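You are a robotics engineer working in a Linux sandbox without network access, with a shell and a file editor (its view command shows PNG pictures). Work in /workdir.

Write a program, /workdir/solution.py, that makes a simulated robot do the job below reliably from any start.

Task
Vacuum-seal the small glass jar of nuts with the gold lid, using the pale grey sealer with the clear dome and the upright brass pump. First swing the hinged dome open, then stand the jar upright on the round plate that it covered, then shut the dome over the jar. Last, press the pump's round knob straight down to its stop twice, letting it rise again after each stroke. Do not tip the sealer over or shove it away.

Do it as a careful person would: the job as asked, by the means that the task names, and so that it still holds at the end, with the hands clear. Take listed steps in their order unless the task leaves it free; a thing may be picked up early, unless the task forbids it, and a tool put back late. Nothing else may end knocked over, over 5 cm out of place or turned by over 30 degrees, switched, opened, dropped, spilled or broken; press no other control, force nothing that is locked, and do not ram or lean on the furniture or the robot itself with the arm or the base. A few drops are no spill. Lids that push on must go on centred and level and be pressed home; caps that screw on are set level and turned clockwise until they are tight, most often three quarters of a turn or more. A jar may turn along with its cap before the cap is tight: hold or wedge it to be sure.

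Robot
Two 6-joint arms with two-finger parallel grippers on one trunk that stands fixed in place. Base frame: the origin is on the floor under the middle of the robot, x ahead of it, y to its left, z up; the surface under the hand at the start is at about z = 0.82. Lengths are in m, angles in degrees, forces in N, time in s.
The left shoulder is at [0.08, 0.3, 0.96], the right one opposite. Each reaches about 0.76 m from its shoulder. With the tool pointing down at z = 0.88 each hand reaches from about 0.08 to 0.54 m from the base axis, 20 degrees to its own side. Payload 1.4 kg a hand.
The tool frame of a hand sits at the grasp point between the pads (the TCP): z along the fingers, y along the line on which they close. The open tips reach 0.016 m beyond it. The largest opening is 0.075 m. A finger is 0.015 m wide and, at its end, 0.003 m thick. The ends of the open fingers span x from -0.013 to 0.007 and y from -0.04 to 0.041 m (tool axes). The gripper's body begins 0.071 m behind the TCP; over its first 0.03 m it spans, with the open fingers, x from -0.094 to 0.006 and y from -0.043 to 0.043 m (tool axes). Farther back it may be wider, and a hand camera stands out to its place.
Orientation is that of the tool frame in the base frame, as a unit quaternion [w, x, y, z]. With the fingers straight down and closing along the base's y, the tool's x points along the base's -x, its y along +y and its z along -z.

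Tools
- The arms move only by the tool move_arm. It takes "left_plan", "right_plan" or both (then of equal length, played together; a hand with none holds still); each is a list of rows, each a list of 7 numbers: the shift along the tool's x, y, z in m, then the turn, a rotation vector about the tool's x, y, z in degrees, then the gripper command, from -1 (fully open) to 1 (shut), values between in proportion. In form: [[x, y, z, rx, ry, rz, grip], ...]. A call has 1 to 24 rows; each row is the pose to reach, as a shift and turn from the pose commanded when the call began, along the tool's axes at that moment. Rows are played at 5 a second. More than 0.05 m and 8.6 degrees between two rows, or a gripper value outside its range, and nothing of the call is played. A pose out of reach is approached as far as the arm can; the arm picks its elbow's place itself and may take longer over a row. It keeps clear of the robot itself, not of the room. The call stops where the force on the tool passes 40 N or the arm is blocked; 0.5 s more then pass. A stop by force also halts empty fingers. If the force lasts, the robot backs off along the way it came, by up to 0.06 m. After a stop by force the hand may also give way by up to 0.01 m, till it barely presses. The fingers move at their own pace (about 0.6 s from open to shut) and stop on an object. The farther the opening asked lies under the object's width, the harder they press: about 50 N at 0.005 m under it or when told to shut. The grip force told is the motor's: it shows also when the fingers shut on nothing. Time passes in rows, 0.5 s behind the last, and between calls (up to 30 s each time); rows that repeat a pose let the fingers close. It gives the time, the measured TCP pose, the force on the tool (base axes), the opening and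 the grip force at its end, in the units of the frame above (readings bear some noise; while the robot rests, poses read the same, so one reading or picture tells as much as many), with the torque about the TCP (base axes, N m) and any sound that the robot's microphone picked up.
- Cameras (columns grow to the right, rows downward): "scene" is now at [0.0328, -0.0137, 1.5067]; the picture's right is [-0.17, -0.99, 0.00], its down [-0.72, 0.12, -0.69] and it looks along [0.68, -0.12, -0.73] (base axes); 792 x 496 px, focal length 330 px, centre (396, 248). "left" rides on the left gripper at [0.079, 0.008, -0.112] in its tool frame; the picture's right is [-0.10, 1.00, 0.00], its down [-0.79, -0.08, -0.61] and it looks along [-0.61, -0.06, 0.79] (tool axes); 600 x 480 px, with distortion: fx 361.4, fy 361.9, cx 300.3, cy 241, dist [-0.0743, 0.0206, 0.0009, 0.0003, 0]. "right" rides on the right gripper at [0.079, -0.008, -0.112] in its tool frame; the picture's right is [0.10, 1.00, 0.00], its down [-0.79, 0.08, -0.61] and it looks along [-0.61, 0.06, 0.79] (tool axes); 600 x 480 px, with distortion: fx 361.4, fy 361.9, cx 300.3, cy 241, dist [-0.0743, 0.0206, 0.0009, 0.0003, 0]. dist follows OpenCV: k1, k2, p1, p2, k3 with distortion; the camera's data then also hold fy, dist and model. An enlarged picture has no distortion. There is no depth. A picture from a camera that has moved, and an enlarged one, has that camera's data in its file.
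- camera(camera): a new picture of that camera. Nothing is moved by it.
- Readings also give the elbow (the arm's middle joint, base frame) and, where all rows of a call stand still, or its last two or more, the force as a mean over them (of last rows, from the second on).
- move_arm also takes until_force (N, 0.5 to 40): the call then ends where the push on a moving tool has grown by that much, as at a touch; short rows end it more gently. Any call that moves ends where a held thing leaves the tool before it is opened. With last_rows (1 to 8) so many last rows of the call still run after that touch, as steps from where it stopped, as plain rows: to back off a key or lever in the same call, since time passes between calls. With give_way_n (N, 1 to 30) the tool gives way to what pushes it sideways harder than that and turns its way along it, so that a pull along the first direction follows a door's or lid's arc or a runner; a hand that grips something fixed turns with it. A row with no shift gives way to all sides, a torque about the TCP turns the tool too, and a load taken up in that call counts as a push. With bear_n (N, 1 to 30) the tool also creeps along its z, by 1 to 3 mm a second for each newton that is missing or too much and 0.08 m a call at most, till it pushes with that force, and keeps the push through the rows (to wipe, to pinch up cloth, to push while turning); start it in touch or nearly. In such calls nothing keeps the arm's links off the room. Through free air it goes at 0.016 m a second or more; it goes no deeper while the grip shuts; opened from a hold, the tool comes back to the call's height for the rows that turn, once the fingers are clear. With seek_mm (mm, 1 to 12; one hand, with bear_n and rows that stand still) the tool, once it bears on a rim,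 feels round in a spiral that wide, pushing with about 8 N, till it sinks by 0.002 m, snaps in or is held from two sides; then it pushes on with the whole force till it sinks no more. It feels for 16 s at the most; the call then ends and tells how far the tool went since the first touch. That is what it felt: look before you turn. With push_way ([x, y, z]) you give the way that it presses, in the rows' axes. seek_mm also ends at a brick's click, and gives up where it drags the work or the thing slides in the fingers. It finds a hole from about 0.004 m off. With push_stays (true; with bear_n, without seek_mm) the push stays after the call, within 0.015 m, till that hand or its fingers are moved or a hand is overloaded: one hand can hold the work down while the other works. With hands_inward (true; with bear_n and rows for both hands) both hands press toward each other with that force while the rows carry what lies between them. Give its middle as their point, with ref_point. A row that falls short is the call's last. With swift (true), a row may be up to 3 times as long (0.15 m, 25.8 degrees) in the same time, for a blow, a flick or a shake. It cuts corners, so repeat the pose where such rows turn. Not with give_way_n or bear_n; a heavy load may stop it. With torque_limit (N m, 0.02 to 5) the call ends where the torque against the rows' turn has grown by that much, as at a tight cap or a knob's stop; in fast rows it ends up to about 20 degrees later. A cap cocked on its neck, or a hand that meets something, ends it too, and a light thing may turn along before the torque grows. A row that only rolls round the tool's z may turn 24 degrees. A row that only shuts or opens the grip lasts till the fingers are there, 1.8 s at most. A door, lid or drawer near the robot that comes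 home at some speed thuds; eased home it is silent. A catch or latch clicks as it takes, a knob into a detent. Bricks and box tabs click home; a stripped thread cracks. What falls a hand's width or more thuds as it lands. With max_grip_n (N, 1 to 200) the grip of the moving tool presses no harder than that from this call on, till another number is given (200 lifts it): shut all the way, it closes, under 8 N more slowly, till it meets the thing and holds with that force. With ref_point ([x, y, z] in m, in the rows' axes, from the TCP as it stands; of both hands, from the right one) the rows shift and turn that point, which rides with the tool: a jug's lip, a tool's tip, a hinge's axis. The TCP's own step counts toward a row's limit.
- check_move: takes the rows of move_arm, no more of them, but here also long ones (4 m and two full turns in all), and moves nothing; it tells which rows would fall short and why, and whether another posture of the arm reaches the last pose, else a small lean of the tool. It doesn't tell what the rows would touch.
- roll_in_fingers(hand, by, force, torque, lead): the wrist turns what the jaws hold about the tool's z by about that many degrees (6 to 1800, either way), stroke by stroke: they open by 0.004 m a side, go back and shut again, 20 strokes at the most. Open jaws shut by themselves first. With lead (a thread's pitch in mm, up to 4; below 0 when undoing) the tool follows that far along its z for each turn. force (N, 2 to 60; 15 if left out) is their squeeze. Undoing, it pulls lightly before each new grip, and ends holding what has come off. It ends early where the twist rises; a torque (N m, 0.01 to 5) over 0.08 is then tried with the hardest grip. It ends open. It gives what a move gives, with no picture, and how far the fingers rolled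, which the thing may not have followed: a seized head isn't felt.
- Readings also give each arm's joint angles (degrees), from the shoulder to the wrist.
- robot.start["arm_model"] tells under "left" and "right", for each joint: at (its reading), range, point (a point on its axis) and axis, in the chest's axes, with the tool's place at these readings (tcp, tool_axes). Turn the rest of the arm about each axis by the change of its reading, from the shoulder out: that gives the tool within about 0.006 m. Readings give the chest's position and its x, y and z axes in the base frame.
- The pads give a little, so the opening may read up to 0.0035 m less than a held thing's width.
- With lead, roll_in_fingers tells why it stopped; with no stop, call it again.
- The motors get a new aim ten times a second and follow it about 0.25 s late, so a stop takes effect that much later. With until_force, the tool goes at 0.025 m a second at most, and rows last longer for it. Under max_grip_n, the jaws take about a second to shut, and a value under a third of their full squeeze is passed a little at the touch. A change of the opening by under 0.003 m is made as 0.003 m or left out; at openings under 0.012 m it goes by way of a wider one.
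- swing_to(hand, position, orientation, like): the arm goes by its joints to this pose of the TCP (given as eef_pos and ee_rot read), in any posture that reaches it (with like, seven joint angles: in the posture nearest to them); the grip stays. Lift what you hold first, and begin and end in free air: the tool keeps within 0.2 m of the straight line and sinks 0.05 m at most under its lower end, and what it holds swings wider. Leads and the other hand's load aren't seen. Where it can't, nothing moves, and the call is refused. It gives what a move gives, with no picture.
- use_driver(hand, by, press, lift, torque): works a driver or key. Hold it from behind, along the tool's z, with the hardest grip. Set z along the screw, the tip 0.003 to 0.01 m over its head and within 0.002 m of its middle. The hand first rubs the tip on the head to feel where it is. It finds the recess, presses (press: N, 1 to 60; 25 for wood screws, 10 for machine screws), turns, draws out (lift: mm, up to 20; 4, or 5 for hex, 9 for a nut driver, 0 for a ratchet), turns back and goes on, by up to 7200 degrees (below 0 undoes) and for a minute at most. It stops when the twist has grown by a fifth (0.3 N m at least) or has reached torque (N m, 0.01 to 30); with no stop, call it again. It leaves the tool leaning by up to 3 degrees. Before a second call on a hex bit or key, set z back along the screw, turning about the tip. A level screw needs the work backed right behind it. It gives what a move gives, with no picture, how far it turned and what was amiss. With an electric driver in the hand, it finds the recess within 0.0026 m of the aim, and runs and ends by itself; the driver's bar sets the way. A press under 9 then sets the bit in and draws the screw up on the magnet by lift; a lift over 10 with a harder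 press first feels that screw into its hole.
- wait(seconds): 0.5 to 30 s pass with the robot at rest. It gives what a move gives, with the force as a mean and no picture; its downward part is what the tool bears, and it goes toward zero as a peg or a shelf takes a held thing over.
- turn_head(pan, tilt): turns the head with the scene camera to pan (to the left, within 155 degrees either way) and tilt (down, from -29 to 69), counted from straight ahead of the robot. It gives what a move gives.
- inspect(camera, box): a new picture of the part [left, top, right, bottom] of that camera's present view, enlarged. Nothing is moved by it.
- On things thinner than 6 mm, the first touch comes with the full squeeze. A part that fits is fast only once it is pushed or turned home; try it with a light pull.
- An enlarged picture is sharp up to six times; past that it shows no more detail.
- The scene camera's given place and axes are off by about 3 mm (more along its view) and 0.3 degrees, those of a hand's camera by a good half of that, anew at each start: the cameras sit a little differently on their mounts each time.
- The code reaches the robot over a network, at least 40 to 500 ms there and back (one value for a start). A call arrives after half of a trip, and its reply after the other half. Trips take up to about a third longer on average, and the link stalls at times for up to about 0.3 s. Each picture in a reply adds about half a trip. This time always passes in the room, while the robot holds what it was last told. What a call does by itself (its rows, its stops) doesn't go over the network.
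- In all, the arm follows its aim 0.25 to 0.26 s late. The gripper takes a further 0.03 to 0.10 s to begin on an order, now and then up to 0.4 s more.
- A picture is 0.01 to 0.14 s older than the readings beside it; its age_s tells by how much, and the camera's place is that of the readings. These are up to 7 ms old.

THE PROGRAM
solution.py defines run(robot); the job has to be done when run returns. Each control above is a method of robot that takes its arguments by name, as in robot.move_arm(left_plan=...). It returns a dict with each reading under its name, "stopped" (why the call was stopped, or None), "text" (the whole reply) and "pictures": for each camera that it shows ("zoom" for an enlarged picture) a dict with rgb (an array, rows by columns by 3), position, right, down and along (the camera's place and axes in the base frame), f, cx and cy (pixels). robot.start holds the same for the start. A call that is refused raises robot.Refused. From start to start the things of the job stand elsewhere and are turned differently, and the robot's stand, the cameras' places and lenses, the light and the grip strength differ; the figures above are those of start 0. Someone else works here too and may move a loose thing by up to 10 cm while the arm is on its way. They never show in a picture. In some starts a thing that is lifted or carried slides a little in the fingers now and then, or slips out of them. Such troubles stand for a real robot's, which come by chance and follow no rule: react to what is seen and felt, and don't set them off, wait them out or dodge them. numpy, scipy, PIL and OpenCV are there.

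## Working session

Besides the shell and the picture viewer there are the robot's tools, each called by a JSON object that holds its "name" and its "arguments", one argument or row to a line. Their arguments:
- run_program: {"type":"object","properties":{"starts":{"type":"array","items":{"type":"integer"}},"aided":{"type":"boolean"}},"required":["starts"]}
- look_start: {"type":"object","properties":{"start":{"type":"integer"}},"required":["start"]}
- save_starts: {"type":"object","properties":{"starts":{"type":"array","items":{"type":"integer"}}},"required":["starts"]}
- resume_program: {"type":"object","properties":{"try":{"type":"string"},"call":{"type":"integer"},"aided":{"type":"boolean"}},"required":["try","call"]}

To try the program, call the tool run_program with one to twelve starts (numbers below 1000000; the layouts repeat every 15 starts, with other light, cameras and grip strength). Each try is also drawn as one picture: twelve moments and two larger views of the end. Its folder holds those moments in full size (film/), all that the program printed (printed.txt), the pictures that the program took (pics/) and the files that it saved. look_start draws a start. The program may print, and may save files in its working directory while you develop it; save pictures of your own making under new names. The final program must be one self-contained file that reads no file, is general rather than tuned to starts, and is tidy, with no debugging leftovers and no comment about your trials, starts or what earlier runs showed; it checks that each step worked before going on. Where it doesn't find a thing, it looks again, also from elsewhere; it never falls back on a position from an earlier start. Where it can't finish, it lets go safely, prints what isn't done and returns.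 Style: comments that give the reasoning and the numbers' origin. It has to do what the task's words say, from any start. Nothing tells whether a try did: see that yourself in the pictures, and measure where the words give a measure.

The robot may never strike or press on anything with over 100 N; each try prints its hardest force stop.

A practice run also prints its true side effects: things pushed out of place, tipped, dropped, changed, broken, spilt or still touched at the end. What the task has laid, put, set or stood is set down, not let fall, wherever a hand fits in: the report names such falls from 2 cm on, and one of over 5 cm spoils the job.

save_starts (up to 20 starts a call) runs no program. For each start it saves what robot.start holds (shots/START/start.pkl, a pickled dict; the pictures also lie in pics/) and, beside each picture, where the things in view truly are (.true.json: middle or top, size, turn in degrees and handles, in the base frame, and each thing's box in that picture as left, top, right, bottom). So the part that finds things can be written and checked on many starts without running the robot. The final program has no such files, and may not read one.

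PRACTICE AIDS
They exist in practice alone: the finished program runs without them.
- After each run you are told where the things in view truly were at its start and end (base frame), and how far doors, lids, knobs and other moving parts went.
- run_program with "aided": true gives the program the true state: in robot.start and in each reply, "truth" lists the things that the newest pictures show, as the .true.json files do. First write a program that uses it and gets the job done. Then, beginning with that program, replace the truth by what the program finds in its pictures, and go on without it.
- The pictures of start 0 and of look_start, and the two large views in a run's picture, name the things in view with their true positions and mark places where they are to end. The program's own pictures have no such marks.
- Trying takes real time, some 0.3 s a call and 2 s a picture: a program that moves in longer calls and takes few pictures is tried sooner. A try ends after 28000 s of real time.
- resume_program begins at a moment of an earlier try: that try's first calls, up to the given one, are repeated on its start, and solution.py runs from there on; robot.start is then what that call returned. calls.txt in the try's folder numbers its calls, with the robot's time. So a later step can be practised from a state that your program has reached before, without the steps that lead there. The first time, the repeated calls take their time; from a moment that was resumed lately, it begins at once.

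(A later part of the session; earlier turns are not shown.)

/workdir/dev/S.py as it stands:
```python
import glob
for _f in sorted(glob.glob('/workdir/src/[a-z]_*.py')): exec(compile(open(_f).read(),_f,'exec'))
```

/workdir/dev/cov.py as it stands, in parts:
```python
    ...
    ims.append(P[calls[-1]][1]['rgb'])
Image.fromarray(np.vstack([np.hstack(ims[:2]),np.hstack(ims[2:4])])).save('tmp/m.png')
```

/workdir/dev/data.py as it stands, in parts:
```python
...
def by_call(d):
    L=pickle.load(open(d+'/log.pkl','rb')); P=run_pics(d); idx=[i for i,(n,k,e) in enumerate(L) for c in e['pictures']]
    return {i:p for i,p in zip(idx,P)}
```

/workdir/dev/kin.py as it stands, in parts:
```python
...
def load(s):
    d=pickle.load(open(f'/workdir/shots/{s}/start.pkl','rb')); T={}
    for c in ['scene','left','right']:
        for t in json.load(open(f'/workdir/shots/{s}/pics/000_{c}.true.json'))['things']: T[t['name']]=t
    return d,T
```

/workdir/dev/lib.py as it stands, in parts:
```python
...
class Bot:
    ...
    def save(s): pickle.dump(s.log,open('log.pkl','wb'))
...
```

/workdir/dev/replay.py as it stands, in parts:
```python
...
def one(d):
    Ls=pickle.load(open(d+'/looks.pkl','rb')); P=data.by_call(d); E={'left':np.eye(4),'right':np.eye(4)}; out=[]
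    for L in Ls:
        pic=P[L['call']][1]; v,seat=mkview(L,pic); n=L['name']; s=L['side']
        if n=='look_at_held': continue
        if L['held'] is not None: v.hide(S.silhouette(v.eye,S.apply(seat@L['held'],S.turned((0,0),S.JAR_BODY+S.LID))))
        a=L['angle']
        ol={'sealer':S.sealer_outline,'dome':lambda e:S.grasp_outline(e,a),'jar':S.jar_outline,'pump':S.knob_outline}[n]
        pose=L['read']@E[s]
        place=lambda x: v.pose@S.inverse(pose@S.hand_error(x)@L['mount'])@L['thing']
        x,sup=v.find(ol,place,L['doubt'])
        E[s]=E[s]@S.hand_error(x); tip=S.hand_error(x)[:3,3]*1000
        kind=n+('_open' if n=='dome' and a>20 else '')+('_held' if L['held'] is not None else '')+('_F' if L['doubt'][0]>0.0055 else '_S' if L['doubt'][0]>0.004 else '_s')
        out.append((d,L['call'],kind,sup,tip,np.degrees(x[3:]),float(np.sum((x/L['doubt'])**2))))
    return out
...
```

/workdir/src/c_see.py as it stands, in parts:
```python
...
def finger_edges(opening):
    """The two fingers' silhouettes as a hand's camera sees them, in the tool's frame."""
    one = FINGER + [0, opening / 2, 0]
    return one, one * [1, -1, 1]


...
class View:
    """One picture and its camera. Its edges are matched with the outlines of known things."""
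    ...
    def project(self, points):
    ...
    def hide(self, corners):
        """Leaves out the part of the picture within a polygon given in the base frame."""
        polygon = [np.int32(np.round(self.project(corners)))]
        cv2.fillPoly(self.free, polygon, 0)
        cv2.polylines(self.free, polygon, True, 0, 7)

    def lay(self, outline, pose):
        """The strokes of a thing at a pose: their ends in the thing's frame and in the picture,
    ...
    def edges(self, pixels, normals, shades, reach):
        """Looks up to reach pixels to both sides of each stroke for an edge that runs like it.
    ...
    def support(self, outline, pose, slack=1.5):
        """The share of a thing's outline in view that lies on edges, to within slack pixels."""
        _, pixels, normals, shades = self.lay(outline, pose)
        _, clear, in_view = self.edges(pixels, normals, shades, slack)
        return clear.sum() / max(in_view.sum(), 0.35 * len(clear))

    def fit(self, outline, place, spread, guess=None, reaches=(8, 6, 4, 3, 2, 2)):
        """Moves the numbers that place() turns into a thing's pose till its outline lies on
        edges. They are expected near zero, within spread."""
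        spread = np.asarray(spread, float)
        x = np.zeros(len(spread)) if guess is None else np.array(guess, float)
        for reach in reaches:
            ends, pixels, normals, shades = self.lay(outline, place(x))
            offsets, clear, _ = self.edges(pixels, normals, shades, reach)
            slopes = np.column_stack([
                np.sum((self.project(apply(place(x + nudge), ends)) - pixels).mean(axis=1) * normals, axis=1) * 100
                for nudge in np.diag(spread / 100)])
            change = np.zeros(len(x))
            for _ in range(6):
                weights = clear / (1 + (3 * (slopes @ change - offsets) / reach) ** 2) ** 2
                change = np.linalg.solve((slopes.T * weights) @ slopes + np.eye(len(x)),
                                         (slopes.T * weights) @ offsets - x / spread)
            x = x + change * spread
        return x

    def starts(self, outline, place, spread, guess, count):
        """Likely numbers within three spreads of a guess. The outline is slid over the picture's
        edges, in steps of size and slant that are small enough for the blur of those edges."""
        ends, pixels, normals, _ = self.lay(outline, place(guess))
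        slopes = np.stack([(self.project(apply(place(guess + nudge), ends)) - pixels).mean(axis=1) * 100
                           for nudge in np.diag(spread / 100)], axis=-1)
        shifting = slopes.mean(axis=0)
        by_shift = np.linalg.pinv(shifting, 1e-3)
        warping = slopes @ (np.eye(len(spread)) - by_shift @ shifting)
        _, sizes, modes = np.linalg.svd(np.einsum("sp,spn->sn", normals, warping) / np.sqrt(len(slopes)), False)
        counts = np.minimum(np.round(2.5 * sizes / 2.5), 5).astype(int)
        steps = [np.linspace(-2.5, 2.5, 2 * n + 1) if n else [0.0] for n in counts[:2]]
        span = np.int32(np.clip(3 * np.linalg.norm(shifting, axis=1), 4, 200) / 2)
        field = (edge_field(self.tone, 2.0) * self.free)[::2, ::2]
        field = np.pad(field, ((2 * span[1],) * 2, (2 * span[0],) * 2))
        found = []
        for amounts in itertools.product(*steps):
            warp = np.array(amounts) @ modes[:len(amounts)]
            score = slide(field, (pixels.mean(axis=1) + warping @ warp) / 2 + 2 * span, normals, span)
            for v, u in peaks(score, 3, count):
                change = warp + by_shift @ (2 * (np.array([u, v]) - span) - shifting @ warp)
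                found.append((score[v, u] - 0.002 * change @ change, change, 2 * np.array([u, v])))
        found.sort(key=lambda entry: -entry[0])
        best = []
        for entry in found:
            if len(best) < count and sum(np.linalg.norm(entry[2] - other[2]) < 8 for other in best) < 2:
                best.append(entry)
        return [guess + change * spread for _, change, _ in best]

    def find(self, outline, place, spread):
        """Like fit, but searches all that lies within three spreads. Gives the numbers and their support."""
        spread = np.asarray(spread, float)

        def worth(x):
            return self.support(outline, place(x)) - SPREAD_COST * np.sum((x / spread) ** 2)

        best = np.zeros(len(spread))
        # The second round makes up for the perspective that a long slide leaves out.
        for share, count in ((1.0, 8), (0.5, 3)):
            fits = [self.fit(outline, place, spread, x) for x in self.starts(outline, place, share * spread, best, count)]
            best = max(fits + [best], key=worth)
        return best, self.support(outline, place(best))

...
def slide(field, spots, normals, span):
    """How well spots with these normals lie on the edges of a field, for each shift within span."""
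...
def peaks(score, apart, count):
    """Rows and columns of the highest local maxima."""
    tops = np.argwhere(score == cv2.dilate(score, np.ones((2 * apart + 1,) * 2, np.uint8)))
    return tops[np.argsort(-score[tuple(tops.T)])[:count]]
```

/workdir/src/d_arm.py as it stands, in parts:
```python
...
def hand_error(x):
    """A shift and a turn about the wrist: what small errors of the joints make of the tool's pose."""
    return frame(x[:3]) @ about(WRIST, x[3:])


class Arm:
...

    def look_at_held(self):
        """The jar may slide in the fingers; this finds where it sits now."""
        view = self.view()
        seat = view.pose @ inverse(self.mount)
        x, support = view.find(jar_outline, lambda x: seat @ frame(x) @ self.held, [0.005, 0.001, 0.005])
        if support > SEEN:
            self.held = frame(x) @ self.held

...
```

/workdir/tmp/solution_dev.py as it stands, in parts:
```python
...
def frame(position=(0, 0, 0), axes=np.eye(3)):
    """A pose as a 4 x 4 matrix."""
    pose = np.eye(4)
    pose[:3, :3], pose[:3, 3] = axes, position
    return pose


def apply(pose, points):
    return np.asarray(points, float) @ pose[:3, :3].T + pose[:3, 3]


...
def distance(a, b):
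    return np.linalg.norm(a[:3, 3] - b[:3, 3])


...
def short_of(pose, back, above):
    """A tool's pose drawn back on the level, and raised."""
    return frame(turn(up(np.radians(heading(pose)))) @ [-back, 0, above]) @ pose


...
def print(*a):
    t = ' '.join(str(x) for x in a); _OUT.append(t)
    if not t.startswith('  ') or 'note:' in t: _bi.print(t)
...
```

```bash
cd /workdir; cat > dev/fp.py <<'E'
"""true and false fits of the jar in hand pictures, with displaced beliefs"""
import sys, pickle, os, glob; sys.path.insert(0,'dev')
os.environ['OMP_NUM_THREADS']='1'; os.environ['OPENBLAS_NUM_THREADS']='1'
import S, data, numpy as np, cv2
from multiprocessing import Pool
cv2.setNumThreads(1)
def mkview(L,pic):
    v=S.View(pic); seat=v.pose@S.inverse(L['mount'])
    for c in (*S.finger_edges(L['width']), S.PALM): v.hide(S.apply(seat,c))
    return v,seat
def one(d):
    Ls=pickle.load(open(d+'/looks.pkl','rb')); P=data.by_call(d); out=[]; rng=np.random.default_rng(len(Ls)); stage=0
    for L in Ls:
        if L['name']!='jar' or L['support']<0.66: continue
        stage=0 if L['doubt'][0]>0.005 else stage+1
        v,seat=mkview(L,P[L['call']][1])
        def placer(thing): return lambda x: v.pose@S.inverse(L['pose']@S.hand_error(x)@L['mount'])@thing
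        true=placer(L['thing'])(L['x'])
        out.append((d,L['call'],stage,0,True,true))
        if stage>1: continue
        for r in (0.025,0.04,0.06,0.09):
            for a in rng.uniform(0,6.283)+np.arange(3)*2.094:
                place=placer(S.frame([r*np.cos(a),r*np.sin(a),0])@L['thing'])
                x,s=v.find(S.jar_outline,place,L['doubt']); pose=place(x)
                pts=[(0,0,0),(0,0,.093)]
                ok=np.abs(v.project(S.apply(pose,pts))-v.project(S.apply(true,pts))).max()<5
                out.append((d,L['call'],stage,r,ok,pose))
    return out
if __name__=='__main__':
    dirs=[d for d in sorted(glob.glob('runs/01[2-8]_*')+glob.glob('runs/025_*')) if os.path.exists(d+'/looks.pkl') and not d.startswith('runs/015')]
    with Pool(2) as p: R=sum(p.map(one,dirs,1),[])
    pickle.dump(R,open('tmp/fp.pkl','wb')); print(len(R))
E
time python3 dev/fp.py
cat > dev/fp2.py <<'E'
import sys, pickle; sys.path.insert(0,'dev')
from fp import *
R=pickle.load(open('tmp/fp.pkl','rb')); rows=[]; cur=None; key=None
for d,call,stage,r,ok,pose in R:
    if d!=cur: Ls={L['call']:L for L in pickle.load(open(d+'/looks.pkl','rb'))}; P=data.by_call(d); cur=d
    if key!=(d,call): v,_=mkview(Ls[call],P[call][1]); key=(d,call)
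    ends,px,n,sh=v.lay(S.jar_outline,pose); _,cl,iv=v.edges(px,n,sh,1.5)
    rows.append(dict(d=d,call=call,stage=stage,r=r,ok=ok,pose=pose,mid=ends.mean(1),n=n,cl=cl,iv=iv,sup=v.support(S.jar_outline,pose),px=px))
pickle.dump(rows,open('tmp/fp2.pkl','wb'))
for st in range(4):
    t=[x['sup'] for x in rows if min(x['stage'],3)==st and x['r']==0]; f=[x['sup'] for x in rows if min(x['stage'],3)==st and not x['ok']]
    print(st,len(t),'true',np.percentile(t,[0,10,50]).round(2),len(f),'false',np.percentile(f,[50,75,90,97,100]).round(2) if f else '')
for r in (0.025,0.04,0.06,0.09): print(r,[np.mean([x['ok'] for x in rows if x['r']==r and x['stage']==st]).round(2) for st in (0,1)])
E
python3 dev/fp2.py
```

```text
793
0 28 true [0.75 0.8  0.87] 203 false [0.49 0.61 0.69 0.73 0.81]
1 28 true [0.74 0.77 0.82] 333 false [0.48 0.55 0.64 0.73 0.79]
2 28 true [0.7  0.78 0.81] 0 false 
3 37 true [0.67 0.7  0.76] 0 false 
0.025 [np.float64(0.88), np.float64(0.04)]
0.04 [np.float64(0.61), np.float64(0.0)]
0.06 [np.float64(0.1), np.float64(0.0)]
0.09 [np.float64(0.0), np.float64(0.0)]
real	1m27.174s
user	2m48.581s
sys	0m2.611s
```

```bash
cd /workdir; cat > dev/fp3.py <<'E'
import sys, pickle; sys.path.insert(0,'dev')
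from fp import *
from PIL import Image
rows=pickle.load(open('tmp/fp2.pkl','rb'))
f=sorted([x for x in rows if not x['ok']],key=lambda x:-x['sup'])[:72:4]
ims=[]
for x in f:
    img=data.by_call(x['d'])[x['call']][1]['rgb'].copy()
    for p,c,v in zip(x['px'],x['cl'],x['iv']):
        cv2.line(img,tuple(np.int32(p[0])),tuple(np.int32(p[1])),(0,255,0) if c>.5 else (255,0,255) if v else (0,0,255),2)
    cv2.putText(img,f"{x['sup']:.2f} r={x['r']} st={x['stage']}",(130,390),0,0.9,(0,255,255),2)
    ims.append(cv2.resize(img[:400,120:480],None,fx=.72,fy=.72,interpolation=cv2.INTER_AREA))
Image.fromarray(np.vstack([np.hstack(ims[i:i+6]) for i in range(0,18,6)])).save('tmp/m.png')
E
python3 dev/fp3.py
```

```text
(no output)
```

View /workdir/tmp/m.png

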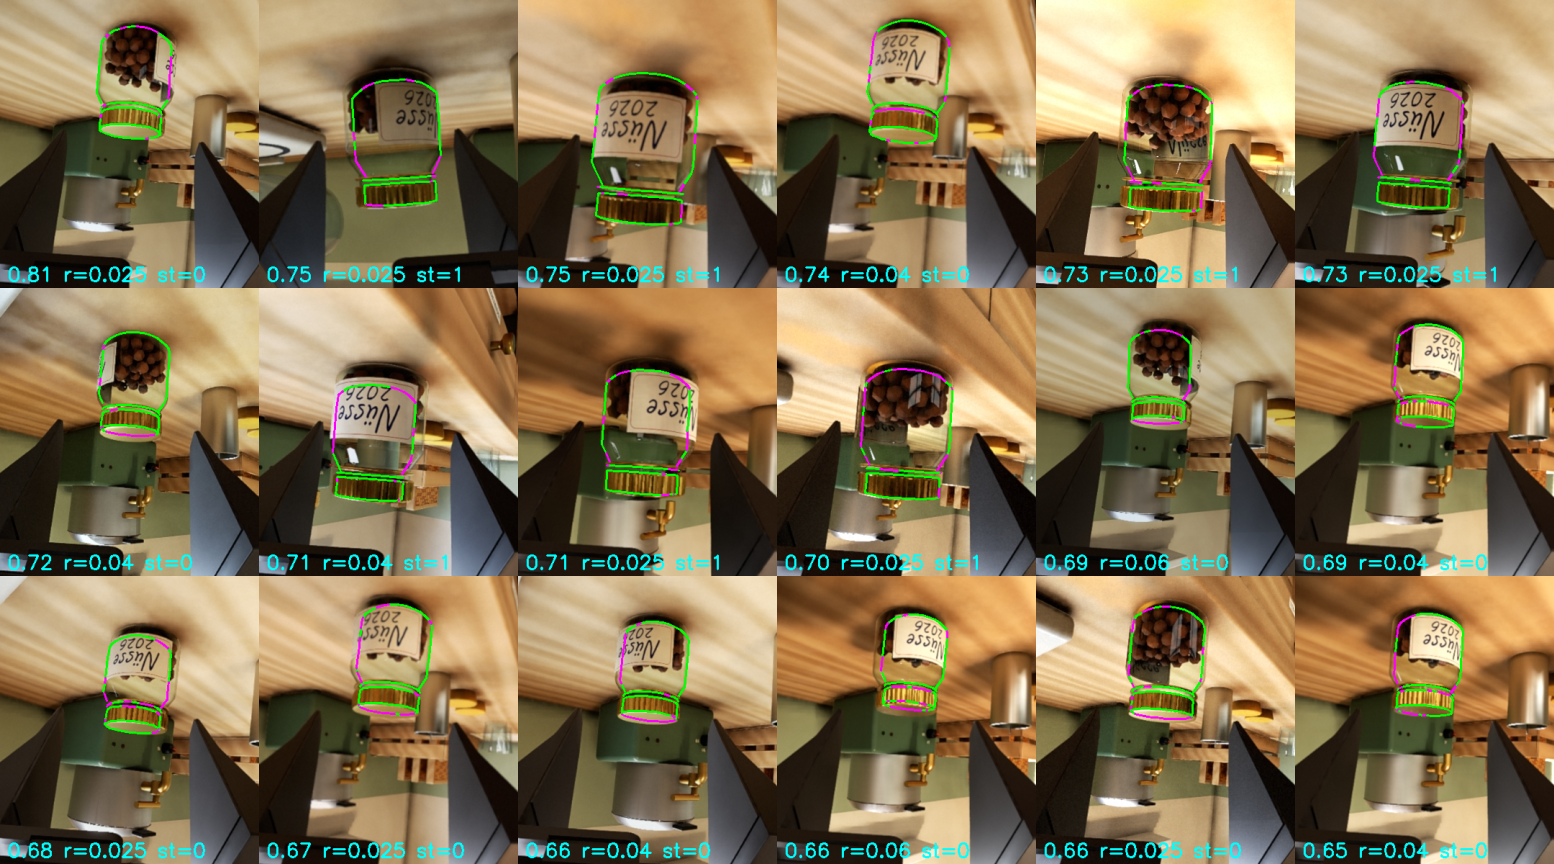

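```bash
cd /workdir; cat > dev/fp4.py <<'E'
import sys, pickle, itertools; sys.path.insert(0,'dev')
from fp import *
rows=pickle.load(open('tmp/fp2.pkl','rb'))
SP=[0.012,0.02,0.03]
def run(d):
    Ls={L['call']:L for L in pickle.load(open(d+'/looks.pkl','rb'))}; P=data.by_call(d); out=[]
    for x in rows:
        if x['d']!=d or x['sup']<0.5 or (x['ok'] and x['r']>0): continue
        v,_=mkview(Ls[x['call']],P[x['call']][1]); res=[]
        for sp in SP:
            y,s=v.find(S.jar_outline,lambda y:S.frame(y)@x['pose'],[sp]*3); res.append((np.linalg.norm(y),s))
        t=[z for z in rows if z['d']==d and z['call']==x['call'] and z['r']==0][0]
        out.append((x['stage'],x['ok'],x['sup'],res,np.linalg.norm((x['pose']-t['pose'])[:3,3]),d,x['call']))
    return out
if __name__=='__main__':
    with Pool(2) as p: R=sum(p.map(run,sorted({x['d'] for x in rows}),1),[])
    pickle.dump(R,open('tmp/fp4.pkl','wb'))
    for i,sp in enumerate(SP):
        T=[r for r in R if r[1]]; F=[r for r in R if not r[1]]
        al=lambda r: r[3][i][0]>0.008 and r[3][i][1]>r[2]+0.02
        print(sp,'false alarms',sum(map(al,T)),'of',len(T),[(r[0],round(r[2],2),np.round(r[3][i],3).tolist()) for r in T if al(r)])
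        for th in (0.5,0.6,0.65): print('   missed at',th,sum(not al(r) for r in F if r[2]>th),'of',len(F), [(r[0],round(r[2],2),round(r[4]*1000)) for r in F if r[2]>th and not al(r)] if th>=.6 else '')
E
time python3 dev/fp4.py 2>&1 | sed 's/np.float64//g'
```

```text
0.012 false alarms 0 of 121 []
   missed at 0.5 73 of 238 
   missed at 0.6 48 of 238 [(0, (0.64), 42), (0, (0.66), 49), (0, (0.75), 27), (1, (0.79), 20), (0, (0.68), 47), (0, (0.63), 78), (1, (0.62), 58), (0, (0.69), 77), (1, (0.73), 44), (0, (0.71), 33), (1, (0.64), 92), (0, (0.67), 10), (1, (0.75), 24), (0, (0.61), 66), (0, (0.73), 35), (0, (0.65), 63), (0, (0.74), 30), (0, (0.66), 38), (1, (0.61), 53), (1, (0.61), 91), (0, (0.69), 11), (0, (0.6), 65), (0, (0.72), 9), (0, (0.72), 26), (0, (0.66), 42), (0, (0.71), 35), (0, (0.69), 11), (0, (0.7), 26), (0, (0.75), 30), (0, (0.68), 108), (1, (0.72), 19), (1, (0.71), 35), (1, (0.65), 85), (0, (0.72), 61), (1, (0.62), 90), (0, (0.7), 44), (0, (0.73), 39), (0, (0.65), 54), (1, (0.73), 24), (1, (0.71), 59), (0, (0.64), 31), (0, (0.68), 31), (1, (0.64), 91), (1, (0.67), 54), (0, (0.64), 10), (0, (0.63), 93), (0, (0.69), 43), (1, (0.64), 87)]
   missed at 0.65 33 of 238 [(0, (0.66), 49), (0, (0.75), 27), (1, (0.79), 20), (0, (0.68), 47), (0, (0.69), 77), (1, (0.73), 44), (0, (0.71), 33), (0, (0.67), 10), (1, (0.75), 24), (0, (0.73), 35), (0, (0.65), 63), (0, (0.74), 30), (0, (0.66), 38), (0, (0.69), 11), (0, (0.72), 9), (0, (0.72), 26), (0, (0.66), 42), (0, (0.71), 35), (0, (0.69), 11), (0, (0.7), 26), (0, (0.75), 30), (0, (0.68), 108), (1, (0.72), 19), (1, (0.71), 35), (1, (0.65), 85), (0, (0.72), 61), (0, (0.7), 44), (0, (0.73), 39), (1, (0.73), 24), (1, (0.71), 59), (0, (0.68), 31), (1, (0.67), 54), (0, (0.69), 43)]
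0.02 false alarms 0 of 121 []
   missed at 0.5 45 of 238 
   missed at 0.6 33 of 238 [(0, (0.66), 49), (0, (0.75), 27), (1, (0.79), 20), (0, (0.68), 47), (0, (0.63), 78), (0, (0.69), 77), (0, (0.71), 33), (0, (0.74), 16), (0, (0.74), 16), (1, (0.75), 24), (0, (0.73), 35), (0, (0.65), 63), (0, (0.74), 30), (0, (0.66), 38), (0, (0.69), 11), (0, (0.72), 9), (0, (0.72), 26), (0, (0.71), 35), (1, (0.75), 23), (0, (0.7), 26), (0, (0.75), 30), (0, (0.68), 108), (1, (0.65), 85), (0, (0.72), 61), (1, (0.62), 90), (0, (0.7), 44), (0, (0.73), 39), (0, (0.65), 54), (0, (0.64), 10), (0, (0.63), 93), (0, (0.69), 43), (0, (0.66), 66), (1, (0.64), 87)]
   missed at 0.65 27 of 238 [(0, (0.66), 49), (0, (0.75), 27), (1, (0.79), 20), (0, (0.68), 47), (0, (0.69), 77), (0, (0.71), 33), (0, (0.74), 16), (0, (0.74), 16), (1, (0.75), 24), (0, (0.73), 35), (0, (0.65), 63), (0, (0.74), 30), (0, (0.66), 38), (0, (0.69), 11), (0, (0.72), 9), (0, (0.72), 26), (0, (0.71), 35), (1, (0.75), 23), (0, (0.7), 26), (0, (0.75), 30), (0, (0.68), 108), (1, (0.65), 85), (0, (0.72), 61), (0, (0.7), 44), (0, (0.73), 39), (0, (0.69), 43), (0, (0.66), 66)]
0.03 false alarms 1 of 121 [(2, (0.7), [0.008, 0.727])]
   missed at 0.5 40 of 238 
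   missed at 0.6 32 of 238 [(0, (0.66), 49), (0, (0.75), 27), (1, (0.79), 20), (0, (0.68), 47), (0, (0.63), 78), (0, (0.69), 77), (0, (0.71), 33), (0, (0.74), 16), (1, (0.75), 24), (0, (0.73), 35), (0, (0.65), 63), (0, (0.74), 30), (0, (0.66), 38), (1, (0.61), 91), (0, (0.69), 11), (0, (0.72), 9), (0, (0.72), 26), (0, (0.71), 35), (0, (0.7), 26), (0, (0.75), 30), (0, (0.68), 108), (1, (0.72), 19), (0, (0.72), 61), (0, (0.7), 44), (0, (0.73), 39), (0, (0.65), 54), (1, (0.64), 91), (0, (0.64), 10), (0, (0.63), 93), (0, (0.69), 43), (0, (0.66), 66), (1, (0.64), 87)]
   missed at 0.65 25 of 238 [(0, (0.66), 49), (0, (0.75), 27), (1, (0.79), 20), (0, (0.68), 47), (0, (0.69), 77), (0, (0.71), 33), (0, (0.74), 16), (1, (0.75), 24), (0, (0.73), 35), (0, (0.65), 63), (0, (0.74), 30), (0, (0.66), 38), (0, (0.69), 11), (0, (0.72), 9), (0, (0.72), 26), (0, (0.71), 35), (0, (0.7), 26), (0, (0.75), 30), (0, (0.68), 108), (1, (0.72), 19), (0, (0.72), 61), (0, (0.7), 44), (0, (0.73), 39), (0, (0.69), 43), (0, (0.66), 66)]
real	2m1.945s
user	3m56.065s
sys	0m3.851s
```

```bash
cd /workdir; cat > dev/fp5.py <<'E'
import sys, pickle, os, glob; sys.path.insert(0,'dev')
from fp import *
def run(d):
    Ls=pickle.load(open(d+'/looks.pkl','rb')); P=data.by_call(d); out=[]; rng=np.random.default_rng(len(Ls)); stage=0
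    for L in Ls:
        if L['name']!='jar' or L['support']<0.66: continue
        stage=0 if L['doubt'][0]>0.005 else stage+1
        v,seat=mkview(L,P[L['call']][1])
        def placer(thing): return lambda x: v.pose@S.inverse(L['pose']@S.hand_error(x)@L['mount'])@thing
        true=placer(L['thing'])(L['x'])
        cases=[(0,0)]+([(r,a) for r in (0.025,0.04,0.06,0.09) for a in rng.uniform(0,6.283)+np.arange(3)*2.094] if stage<2 else [])
        for r,a in cases:
            thing=S.frame([r*np.cos(a),r*np.sin(a),0])@L['thing']; res=[]
            for back in (0,0.02,0.04,0.06,0.08,-0.025,-0.05):
                place=placer(S.short_of(thing,back,0))
                x,s=v.find(S.jar_outline,place,L['doubt']); pose=place(x)
                res.append((s,pose[:3,3]-true[:3,3],np.sum((x/L['doubt'])**2)))
                if res[0][0]<0.5: break
            out.append((d,L['call'],stage,r,res))
    return out
if __name__=='__main__':
    dirs=[d for d in sorted(glob.glob('runs/01[2-8]_*')+glob.glob('runs/025_*')) if os.path.exists(d+'/looks.pkl') and not d.startswith('runs/015')]
    with Pool(2) as p: R=sum(p.map(run,dirs,1),[])
    pickle.dump(R,open('tmp/fp5.pkl','wb')); print(len(R))
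E
time python3 dev/fp5.py
cat > dev/fp6.py <<'E'
import pickle, numpy as np
R=pickle.load(open('tmp/fp5.pkl','rb')); n=np.linalg.norm
for use in ([1,2,3,4,5,6],[1,2,3],[2,4],[1,3]):
  for th in (0.5,0.6,0.65):
    def moved(res): return res[0][0]<th or any(res[i][0]>res[0][0]+0.02 and n(res[i][1]-res[0][1])>0.008 for i in use)
    fa=[r for r in R if r[3]==0 and moved(r[4])]
    miss=[r for r in R if r[3]>0 and not moved(r[4]) and n(r[4][0][1])>0.012]
    print(use,th,'false alarms',len(fa),[(r[2],round(r[4][0][0],2)) for r in fa],'missed',len(miss),'of',sum(r[3]>0 for r in R),[(r[2],round(r[4][0][0],2),round(n(r[4][0][1])*1000)) for r in miss] if th>.55 and len(use)==6 else '')
E
python3 dev/fp6.py | sed 's/np.float64//g'
```

```text
793
[1, 2, 3, 4, 5, 6] 0.5 false alarms 2 [(1, (0.78)), (2, (0.62))] missed 43 of 672 
[1, 2, 3, 4, 5, 6] 0.6 false alarms 2 [(1, (0.78)), (2, (0.62))] missed 11 of 672 [(1, (0.79), 20), (0, (0.74), 16), (1, (0.75), 24), (1, (0.66), 16), (1, (0.64), 16), (1, (0.65), 14), (1, (0.7), 32), (0, (0.65), 54), (1, (0.61), 14), (1, (0.6), 18), (1, (0.66), 15)]
[1, 2, 3, 4, 5, 6] 0.65 false alarms 2 [(1, (0.78)), (2, (0.62))] missed 6 of 672 [(1, (0.79), 20), (0, (0.74), 16), (1, (0.75), 24), (1, (0.66), 16), (1, (0.7), 32), (1, (0.66), 15)]
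[1, 2, 3] 0.5 false alarms 1 [(2, (0.62))] missed 120 of 672 
[1, 2, 3] 0.6 false alarms 1 [(2, (0.62))] missed 25 of 672 
[1, 2, 3] 0.65 false alarms 1 [(2, (0.62))] missed 11 of 672 
[2, 4] 0.5 false alarms 0 [] missed 137 of 672 
[2, 4] 0.6 false alarms 0 [] missed 33 of 672 
[2, 4] 0.65 false alarms 1 [(2, (0.62))] missed 18 of 672 
[1, 3] 0.5 false alarms 1 [(2, (0.62))] missed 129 of 672 
[1, 3] 0.6 false alarms 1 [(2, (0.62))] missed 31 of 672 
[1, 3] 0.65 false alarms 1 [(2, (0.62))] missed 13 of 672 
real	7m58.999s
user	15m30.432s
sys	0m12.604s
```

```bash
cd /workdir; python3 - <<'E'
import pickle,glob,numpy as np,collections
seen=set()
for d in sorted(glob.glob('runs/0*')):
    try: log=pickle.load(open(d+'/log.pkl','rb'))
    except Exception: continue
    if len(log)<60: continue
    seen.add(d.split('start')[1])
    first={}; mv={}
    for i,(n,k,e) in enumerate(log):
        for t in e.get('truth',[]):
            if 'centre' not in t or 'moves' in t or t['name'].startswith('nut jar') or t['name'] in('crown cap','beeswax cake','uncapped cider bottle'): continue
            p=np.array(t['centre']); first.setdefault(t['name'],p)
            if np.linalg.norm(p-first[t['name']])>0.003: mv.setdefault(t['name'],(i,(p-first[t['name']]).round(3)))
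    if mv: print(d,mv)
print(len(seen),'starts')
E
```

```text
runs/011_start12 {'jar vacuum bell': (97, array([ 0.003, -0.003,  0.   ]))}
25 starts
```

```bash
cd /workdir; python3 - <<'E'
import glob,re,collections,numpy as np
K=collections.defaultdict(list)
for f in glob.glob('runs/01[2-8]_*/dev.txt')+glob.glob('runs/025_*/dev.txt'):
    for m in re.finditer(r'#(\d+) (\w+) (\d\.\d\d)',open(f).read()): K[m[2]].append((float(m[3]),f[5:16],m[1]))
for k,v in K.items():
    v.sort(); print(k,len(v),[x[0] for x in v if k!='find_jar' or x[0]>.3][:14],'median',v[len(v)//2][0])
print(K['sealer'][:5],K['dome'][:4],K['pump'][:3])
E
cat > dev/fp7.py <<'E'
"""look_at_held with simulated slides"""
import sys, pickle, os, glob; sys.path.insert(0,'dev')
from fp import *
SP=[0.005,0.01,0.015]
def run(d):
    Ls=pickle.load(open(d+'/looks.pkl','rb')); P=data.by_call(d); out=[]; rng=np.random.default_rng(len(Ls))
    for L in Ls:
        if L['name']!='look_at_held': continue
        v,seat=mkview(L,P[L['call']][1])
        real=L['support']<0.66
        true=S.frame(L['x'])@L['held']; down=-true[:3,2]; fwd=true[:3,0]
        for dz,dx in [(0,0)]+([] if real else [(0.01,-0.005),(0.02,-0.012),(0.022,0.005)]):
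            belief=(L['held'] if real else S.frame(-dz*down-dx*fwd)@true); res=[]
            for sp in SP:
                x,s=v.find(S.jar_outline,lambda x: seat@S.frame(x)@belief,[sp,0.001,sp])
                e=(S.frame(x)@belief-(belief if real else true))[:3,3]
                res.append((s,e@down*1000,e@fwd*1000))
            out.append((d,L['call'],real,dz,res))
    return out
if __name__=='__main__':
    dirs=[d for d in sorted(glob.glob('runs/01[4-8]_*')+glob.glob('runs/025_*')) if os.path.exists(d+'/looks.pkl') and not d.startswith('runs/015')]
    with Pool(2) as p: R=sum(p.map(run,dirs,1),[])
    np.set_printoptions(precision=2,suppress=True)
    for r in R:
        if r[2]: print(r[0],r[1],np.array(r[4]).tolist() and np.round(r[4],2).tolist())
    for dz in (0,0.01,0.02,0.022):
        A=np.array([r[4] for r in R if not r[2] and r[3]==dz])
        for i,sp in enumerate(SP): print(dz,sp,len(A),'sup min',A[:,i,0].min().round(2),'down err',np.percentile(abs(A[:,i,1]),[50,90,100]),'fwd err',np.percentile(abs(A[:,i,2]),[50,90,100]),'bad',np.sum(np.hypot(A[:,i,1],A[:,i,2])>6))
E
time python3 dev/fp7.py
```

```text
__init__ 54 [0.72, 0.74, 0.76, 0.76, 0.79, 0.8, 0.82, 0.83, 0.83, 0.84, 0.84, 0.85, 0.85, 0.85] median 0.92
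find_sealer 114 [0.85, 0.85, 0.86, 0.86, 0.86, 0.86, 0.86, 0.86, 0.86, 0.86, 0.86, 0.87, 0.87, 0.87] median 0.92
find_jar 140 [0.4, 0.65, 0.67, 0.73, 0.73, 0.73, 0.73, 0.74, 0.75, 0.76, 0.76, 0.78, 0.78, 0.79] median 0.82
sealer 79 [0.35, 0.54, 0.61, 0.63, 0.66, 0.67, 0.77, 0.81, 0.86, 0.86, 0.86, 0.86, 0.87, 0.87] median 0.9
dome 39 [0.64, 0.66, 0.67, 0.7, 0.73, 0.74, 0.74, 0.75, 0.76, 0.78, 0.8, 0.81, 0.81, 0.82] median 0.86
jar 128 [0.37, 0.39, 0.49, 0.49, 0.5, 0.54, 0.61, 0.67, 0.68, 0.69, 0.69, 0.7, 0.71, 0.71] median 0.8
look_at_held 64 [0.57, 0.64, 0.64, 0.66, 0.68, 0.69, 0.7, 0.7, 0.71, 0.71, 0.71, 0.71, 0.71, 0.72] median 0.75
needle 64 [0.99, 0.99, 0.99, 0.99, 0.99, 0.99, 0.99, 0.99, 0.99, 0.99, 0.99, 0.99, 0.99, 0.99] median 0.99
pump 48 [0.71, 0.74, 0.74, 0.75, 0.76, 0.77, 0.77, 0.78, 0.78, 0.79, 0.79, 0.8, 0.8, 0.8] median 0.85
[(0.35, '025_start46', '54'), (0.54, '014_start23', '47'), (0.61, '016_start26', '48'), (0.63, '025_start47', '53'), (0.66, '025_start48', '123')] [(0.64, '014_start24', '70'), (0.66, '012_start16', '31'), (0.67, '016_start26', '66'), (0.7, '012_start16', '86')] [(0.71, '014_start22', '95'), (0.74, '014_start22', '106'), (0.74, '014_start24', '94')]
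runs/025_start48 88 [[0.57, 13.25, 16.18], [0.89, 19.72, -11.57], [0.69, 19.23, -3.39]]
runs/025_start48 91 [[0.64, 5.38, -3.87], [0.82, 6.42, -26.3], [0.65, 5.37, -3.62]]
runs/025_start48 94 [[0.64, 0.0, 0.0], [0.82, 1.1, -22.62], [0.82, 1.1, -22.63]]
0 0.005 53 sup min 0.66 down err [0.   0.   0.07] fwd err [0.   0.03 0.29] bad 0
0 0.01 53 sup min 0.66 down err [0.   0.   4.61] fwd err [0.   0.01 9.12] bad 1
0 0.015 53 sup min 0.66 down err [0.   0.01 0.31] fwd err [0.   0.05 1.83] bad 0
0.01 0.005 53 sup min 0.63 down err [0.15 1.38 4.09] fwd err [ 0.48  7.2  13.53] bad 9
0.01 0.01 53 sup min 0.63 down err [0.15 2.2  5.15] fwd err [ 0.68 13.23 19.13] bad 14
0.01 0.015 53 sup min 0.61 down err [0.23 2.54 4.11] fwd err [ 1.28 14.31 28.83] bad 18
0.02 0.005 53 sup min 0.53 down err [ 2.01  8.37 10.56] fwd err [11.79 16.68 21.01] bad 44
0.02 0.01 53 sup min 0.61 down err [0.24 2.85 5.13] fwd err [ 1.07 13.47 20.19] bad 18
0.02 0.015 53 sup min 0.59 down err [0.35 3.39 5.43] fwd err [ 1.25 13.81 32.61] bad 21
0.022 0.005 53 sup min 0.4 down err [ 0.76 12.52 13.26] fwd err [ 1.19  6.41 11.47] bad 19
0.022 0.01 53 sup min 0.62 down err [0.14 2.39 9.03] fwd err [ 0.8  13.2  15.46] bad 16
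0.022 0.015 53 sup min 0.61 down err [0.35 3.11 5.03] fwd err [ 2.26 15.51 36.6 ] bad 20
real	1m16.012s
user	2m23.912s
sys	0m2.536s
```

```bash
cd /workdir; cat > dev/fp8.py <<'E'
"""look_at_held with simulated slides: variants of the search"""
import sys, pickle, os, glob, inspect, time, textwrap; sys.path.insert(0,'dev')
from fp import *
SRC=open('src/c_see.py').read()
def variant(subs):
    s=SRC
    for a,b in subs: assert a in s,a; s=s.replace(a,b)
    exec(s,S.__dict__)
V={'base':[], 'loc4':[('for other in best) < 2','for other in best) < 4')],
   'loc8_16':[('for other in best) < 2','for other in best) < 6'),('((1.0, 8), (0.5, 3))','((1.0, 16), (0.5, 6))')],
   'fine':[('np.round(2.5 * sizes / 2.5), 5)','np.round(1.5 * sizes), 10)')],
   'fine_loc':[('np.round(2.5 * sizes / 2.5), 5)','np.round(1.5 * sizes), 10)'),('for other in best) < 2','for other in best) < 6'),('((1.0, 8), (0.5, 3))','((1.0, 16), (0.5, 6))')],
   'reach':[('reaches=(8, 6, 4, 3, 2, 2)','reaches=(4, 3, 3, 2, 2)')],
   'all':[('reaches=(8, 6, 4, 3, 2, 2)','reaches=(4, 3, 3, 2, 2)'),('np.round(2.5 * sizes / 2.5), 5)','np.round(1.5 * sizes), 10)'),('for other in best) < 2','for other in best) < 6'),('((1.0, 8), (0.5, 3))','((1.0, 16), (0.5, 6))')],
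}
def run(d):
    Ls=pickle.load(open(d+'/looks.pkl','rb')); P=data.by_call(d); out=[]
    for name,subs in V.items():
      variant(subs)
      for L in Ls:
        if L['name']!='look_at_held' or L['support']<0.66: continue
        v,seat=mkview(L,P[L['call']][1])
        true=S.frame(L['x'])@L['held']; down=-true[:3,2]; fwd=true[:3,0]
        for dz,dx in [(0.01,-0.005),(0.02,-0.012)]:
            belief=S.frame(-dz*down-dx*fwd)@true; t=time.time()
            x,s=v.find(S.jar_outline,lambda x: seat@S.frame(x)@belief,[0.01,0.001,0.01])
            e=(S.frame(x)@belief-true)[:3,3]
            out.append((name,s,L['support'],e@down*1000,e@fwd*1000,time.time()-t))
    return out
if __name__=='__main__':
    dirs=[d for d in sorted(glob.glob('runs/01[4-8]_*')+glob.glob('runs/025_*')) if os.path.exists(d+'/looks.pkl') and not d.startswith('runs/015')]
    with Pool(2) as p: R=sum(p.map(run,dirs,1),[])
    for name in V:
        A=np.array([r[1:] for r in R if r[0]==name]); bad=np.hypot(A[:,2],A[:,3])>6
        print(name,len(A),'bad',bad.sum(),'of these with support >= the true one',np.sum(A[bad,0]>=A[bad,1]-0.01),'time',A[:,4].mean().round(2), A[bad,3].round().tolist()[:20])
E
time python3 dev/fp8.py
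```

```text
base 106 bad 32 of these with support >= the true one 4 time 0.22 [20.0, 8.0, 7.0, 10.0, 13.0, 13.0, 13.0, 13.0, 14.0, 7.0, 10.0, 13.0, 10.0, 9.0, 5.0, 6.0, 16.0, 10.0, 16.0, 14.0]
loc4 106 bad 43 of these with support >= the true one 5 time 0.22 [7.0, 5.0, 17.0, 7.0, 8.0, 9.0, 9.0, 10.0, 11.0, 13.0, 13.0, 15.0, 14.0, 19.0, 6.0, 7.0, 10.0, 9.0, 13.0, 10.0]
loc8_16 106 bad 26 of these with support >= the true one 6 time 0.38 [7.0, 20.0, 7.0, 8.0, 13.0, 15.0, 14.0, 7.0, 10.0, 7.0, 10.0, 9.0, 5.0, 5.0, 6.0, 10.0, 16.0, 14.0, 15.0, 15.0]
fine 106 bad 29 of these with support >= the true one 2 time 0.23 [7.0, 20.0, 7.0, 22.0, 8.0, 11.0, 13.0, 13.0, 13.0, 14.0, 8.0, 9.0, 15.0, 13.0, 7.0, 6.0, 4.0, 16.0, 11.0, 14.0]
fine_loc 106 bad 28 of these with support >= the true one 9 time 0.39 [7.0, 17.0, 7.0, 8.0, 11.0, 13.0, 15.0, 14.0, 9.0, 10.0, 13.0, 8.0, 8.0, 14.0, 6.0, 16.0, 16.0, 14.0, 15.0, 15.0]
reach 106 bad 60 of these with support >= the true one 0 time 0.19 [8.0, 16.0, 6.0, 19.0, 10.0, 7.0, 22.0, 5.0, 13.0, 8.0, 20.0, 7.0, 10.0, 5.0, 17.0, 17.0, 15.0, 15.0, 15.0, 15.0]
all 106 bad 51 of these with support >= the true one 4 time 0.32 [15.0, 5.0, 17.0, 15.0, 11.0, 25.0, 5.0, 10.0, 20.0, 12.0, 24.0, 12.0, 11.0, 13.0, 15.0, 15.0, 14.0, 15.0, 15.0, 6.0]
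real	1m52.394s
user	3m33.894s
sys	0m2.951s
```

```bash
cd /workdir; python3 - <<'E'
s=open('dev/fp8.py').read()
a=s.index("V={"); b=s.index("def run")
s=s[:a]+'''NORM=[("""            score = slide(field, (pixels.mean(axis=1) + warping @ warp) / 2 + 2 * span, normals, span)
""","""            spots = (pixels.mean(axis=1) + warping @ warp) / 2 + 2 * span
            free = np.pad(self.free[::2, ::2], ((2 * span[1],) * 2, (2 * span[0],) * 2))
            score = slide(field, spots, normals, span) / np.maximum(slide(free, spots, normals * 0 + [1, 0], span), 0.35)
""")]
EACH=[("for v, u in peaks(score, 3, count):","for v, u in peaks(score, 3, 1):"),("if len(best) < count and sum(np.linalg.norm(entry[2] - other[2]) < 8 for other in best) < 2:","if len(best) < 2 * count:")]
V={'norm':NORM,'each':EACH,'norm_each':NORM+EACH,'cost':[('SPREAD_COST * np','0.003 * np')],'each_cost':EACH+[('SPREAD_COST * np','0.003 * np')],
 'each_long':EACH+[('reaches=(8, 6, 4, 3, 2, 2)','reaches=(12, 8, 6, 4, 3, 2, 2)')]}
'''+s[b:]
open('dev/fp8.py','w').write(s)
E
time python3 dev/fp8.py
```

```text
norm 106 bad 14 of these with support >= the true one 0 time 0.24 [20.0, 8.0, 13.0, 9.0, 13.0, 14.0, 19.0, 10.0, 10.0, 14.0, 9.0, 17.0, 7.0, 9.0]
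each 106 bad 24 of these with support >= the true one 6 time 0.3 [16.0, 7.0, 5.0, 8.0, 13.0, 6.0, 14.0, 7.0, 10.0, 10.0, 9.0, 5.0, 5.0, 6.0, 14.0, 15.0, 15.0, 8.0, 9.0, 7.0]
norm_each 106 bad 16 of these with support >= the true one 7 time 0.32 [6.0, 8.0, 13.0, 19.0, 9.0, 8.0, 8.0, 9.0, 9.0, 15.0, 8.0, 7.0, 9.0, 7.0, 9.0, 8.0]
cost 106 bad 32 of these with support >= the true one 4 time 0.22 [20.0, 8.0, 7.0, 13.0, 13.0, 13.0, 13.0, 14.0, 7.0, 10.0, 13.0, 10.0, 7.0, 9.0, 5.0, 6.0, 16.0, 10.0, 16.0, 14.0]
each_cost 106 bad 24 of these with support >= the true one 6 time 0.3 [16.0, 7.0, 8.0, 8.0, 13.0, 6.0, 14.0, 7.0, 10.0, 6.0, 7.0, 5.0, 5.0, 6.0, 14.0, 15.0, 15.0, 8.0, 9.0, 7.0]
each_long 106 bad 13 of these with support >= the true one 5 time 0.34 [6.0, 7.0, 8.0, 12.0, 7.0, 6.0, 14.0, 15.0, 15.0, 9.0, 7.0, 8.0, 8.0]
real	1m39.386s
user	3m8.517s
sys	0m2.430s
```

```bash
cd /workdir; cat > dev/fp9.py <<'E'
"""look_at_held with simulated slides: seeds"""
import sys, pickle, os, glob, time; sys.path.insert(0,'dev')
from fp8 import *
G6=[(a,b) for a in (0,0.012,0.024) for b in (0,-0.012)]
G9=[(a,b) for a in (0,0.012,0.024) for b in (0,-0.012,0.012)]
CASES={'seeds6':([],G6,0.005),'norm_seeds6':(NORM,G6,0.005),'norm_long':(NORM+[('reaches=(8, 6, 4, 3, 2, 2)','reaches=(12, 8, 6, 4, 3, 2, 2)')],[(0,0)],0.01),'norm_seeds6_7':(NORM,G6,0.007)}
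def run(d):
    Ls=pickle.load(open(d+'/looks.pkl','rb')); P=data.by_call(d); out=[]
    for name,(subs,G,sp) in CASES.items():
      variant(subs); rng=np.random.default_rng(1+len(Ls))
      for L in Ls:
        if L['name']!='look_at_held' or L['support']<0.66: continue
        v,seat=mkview(L,P[L['call']][1])
        true=S.frame(L['x'])@L['held']; down=-true[:3,2]; fwd=true[:3,0]
        for dz,dx in [(0,0),(rng.uniform(0,.025),rng.uniform(-.015,.005))]:
            belief=S.frame(-dz*down-dx*fwd)@true; t=time.time(); res=[]
            for a,b in G:
                seed=belief@S.frame([b,0,-a])
                x,s=v.find(S.jar_outline,lambda x: seat@S.frame(x)@seed,[sp,0.001,sp]); pose=S.frame(x)@seed
                res.append((s-2*S.distance(pose,belief),s,pose))
            _,s,pose=max(res,key=lambda r:r[0]); e=(pose-true)[:3,3]
            out.append((name,s,L['support'],e@down*1000,e@fwd*1000,time.time()-t,dz))
    return out
if __name__=='__main__':
    dirs=[d for d in sorted(glob.glob('runs/01[4-8]_*')+glob.glob('runs/025_*')) if os.path.exists(d+'/looks.pkl') and not d.startswith('runs/015')]
    with Pool(2) as p: R=sum(p.map(run,dirs,1),[])
    for name in CASES:
      for z in (False,True):
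        A=np.array([r[1:] for r in R if r[0]==name and (r[6]>0)==z]); bad=np.hypot(A[:,2],A[:,3])>5
        print(name,'slid' if z else 'still',len(A),'bad',bad.sum(),'of these with support >= the true one',np.sum(A[bad,0]>=A[bad,1]-0.01),'time',A[:,4].mean().round(2), A[bad,2:4].round().tolist()[:20])
E
time python3 dev/fp9.py
```

```text
seeds6 still 53 bad 1 of these with support >= the true one 1 time 1.27 [[-1.0, 5.0]]
seeds6 slid 53 bad 7 of these with support >= the true one 5 time 1.28 [[-2.0, 8.0], [4.0, 8.0], [-3.0, 15.0], [3.0, 11.0], [5.0, 9.0], [3.0, 8.0], [-1.0, 5.0]]
norm_seeds6 still 53 bad 1 of these with support >= the true one 1 time 1.35 [[3.0, 8.0]]
norm_seeds6 slid 53 bad 6 of these with support >= the true one 5 time 1.35 [[-1.0, 6.0], [-1.0, 9.0], [4.0, 8.0], [-3.0, 15.0], [3.0, 8.0], [-1.0, 5.0]]
norm_long still 53 bad 0 of these with support >= the true one 0 time 0.27 []
norm_long slid 53 bad 9 of these with support >= the true one 4 time 0.27 [[1.0, -9.0], [-1.0, 12.0], [-1.0, 12.0], [4.0, 7.0], [4.0, 8.0], [-2.0, 9.0], [-1.0, 6.0], [3.0, 8.0], [-1.0, 5.0]]
norm_seeds6_7 still 53 bad 1 of these with support >= the true one 1 time 1.4 [[-1.0, 5.0]]
norm_seeds6_7 slid 53 bad 5 of these with support >= the true one 5 time 1.41 [[3.0, 7.0], [6.0, 5.0], [5.0, 9.0], [3.0, 8.0], [-1.0, 5.0]]
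real	4m0.977s
user	7m36.426s
sys	0m6.557s
```

```bash
cd /workdir; ls /tmp/bash_jobs.*/ | tail -2; pgrep -fa "dev/fp" ; grep -n "JAR_PINCH\|return_lid\|SHIFT_DOUBT" src/*; tail -5 solution.py
D=$(ls -d runs/012_* runs/014_* runs/016_* runs/017_* runs/018_* | grep -v 017_start40); echo BEFORE; python3 dev/replay.py 'pass' $D
```

```text
5e8efe80fad3
src/a_head.py:93:JAR_PINCH = 0.066
src/d_arm.py:158:        return self.width > JAR_PINCH + 0.002
src/f_job.py:217:        arm.set_grip(JAR_PINCH, 35)
        print('  jar truly moved by', m)
        self.bench.jar = frame([-m[0], -m[1], 0]) @ self.bench.jar
    if step == self.shut_dome: raise Trouble('dev stop')
    _at3(self, step)
Job.attempt = _at4
BEFORE
dome_F           n=  7 sup min=0.92 mean=0.94 tip mean [ 0.7  0.6 -1. ] sd [0.9 1.3 0.6] max [2.1 2.5 1.9] rot mean [-0.3  0.1 -0.1] sd [0.2 0.2 0.2] chi2 max=0
dome_S           n=  9 sup min=0.80 mean=0.91 tip mean [ 0.5  1.1 -0.5] sd [0.9 0.9 0.6] max [1.9 2.3 1.6] rot mean [-0.5 -0.  -0.3] sd [0.3 0.2 0.2] chi2 max=1
dome_open_F      n=  7 sup min=0.67 mean=0.78 tip mean [4.  2.7 1.3] sd [3.8 3.9 1.9] max [9.5 7.8 3.2] rot mean [-0.2 -2.1  0. ] sd [0.8 0.6 0.3] chi2 max=6
dome_open_S      n=  8 sup min=0.64 mean=0.78 tip mean [3.  3.2 4. ] sd [4.7 4.1 1.8] max [ 8.6 10.9  7.9] rot mean [-0.3 -1.7 -0.1] sd [0.6 1.  0.4] chi2 max=13
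jar_F            n= 16 sup min=0.72 mean=0.86 tip mean [-0.9 -2.3 -0.9] sd [4.7 3.2 5. ] max [13.5 13.3 12.9] rot mean [ 0.5  0.5 -0. ] sd [0.7 1.9 1.2] chi2 max=15
jar_s            n= 51 sup min=0.69 mean=0.80 tip mean [ 0.6 -0.2  0.2] sd [1.3 1.  1.5] max [3.3 2.6 5.1] rot mean [0.  0.2 0. ] sd [0.2 0.4 0.3] chi2 max=3
pump_F           n=  7 sup min=0.85 mean=0.89 tip mean [-2.2  3.3 -3. ] sd [6.9 3.5 3.1] max [11.9  7.8  8.9] rot mean [-0.3  0.1  0.3] sd [0.3 0.9 0.6] chi2 max=5
pump_S           n=  8 sup min=0.85 mean=0.89 tip mean [-1.4  2.2 -1.1] sd [6.  4.9 2.4] max [14.1 10.1  5.6] rot mean [-0.3 -0.3  0.3] sd [0.5 1.  0.8] chi2 max=8
pump_s           n= 30 sup min=0.71 mean=0.83 tip mean [ 0.1 -0.4  0.1] sd [0.8 1.  1.1] max [1.5 2.1 4. ] rot mean [ 0. -0. -0.] sd [0.1 0.2 0.3] chi2 max=3
sealer_F         n= 46 sup min=0.86 mean=0.90 tip mean [-1.3 -1.6 -0.4] sd [4.5 4.4 3.6] max [ 9.3 14.8 12.3] rot mean [ 0.3  0.3 -0.3] sd [1.  1.5 1.2] chi2 max=9
sealer_held_F    n=  7 sup min=0.61 mean=0.85 tip mean [-0.2  2.  -0.8] sd [1.5 3.6 1.4] max [2.5 7.3 2.8] rot mean [-0.6 -0.9 -0. ] sd [0.3 0.3 0.3] chi2 max=3
sealer_held_S    n=  8 sup min=0.78 mean=0.93 tip mean [-1.8  2.  -1.1] sd [1.7 4.4 2.6] max [4.  6.9 6.8] rot mean [-0.5 -1.1 -0. ] sd [0.8 0.8 0.7] chi2 max=6
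   runs/012_start20 53 jar_s 0.84 [ 3.3  1.3 -5.1] [-0.2  1.   0.1]
```

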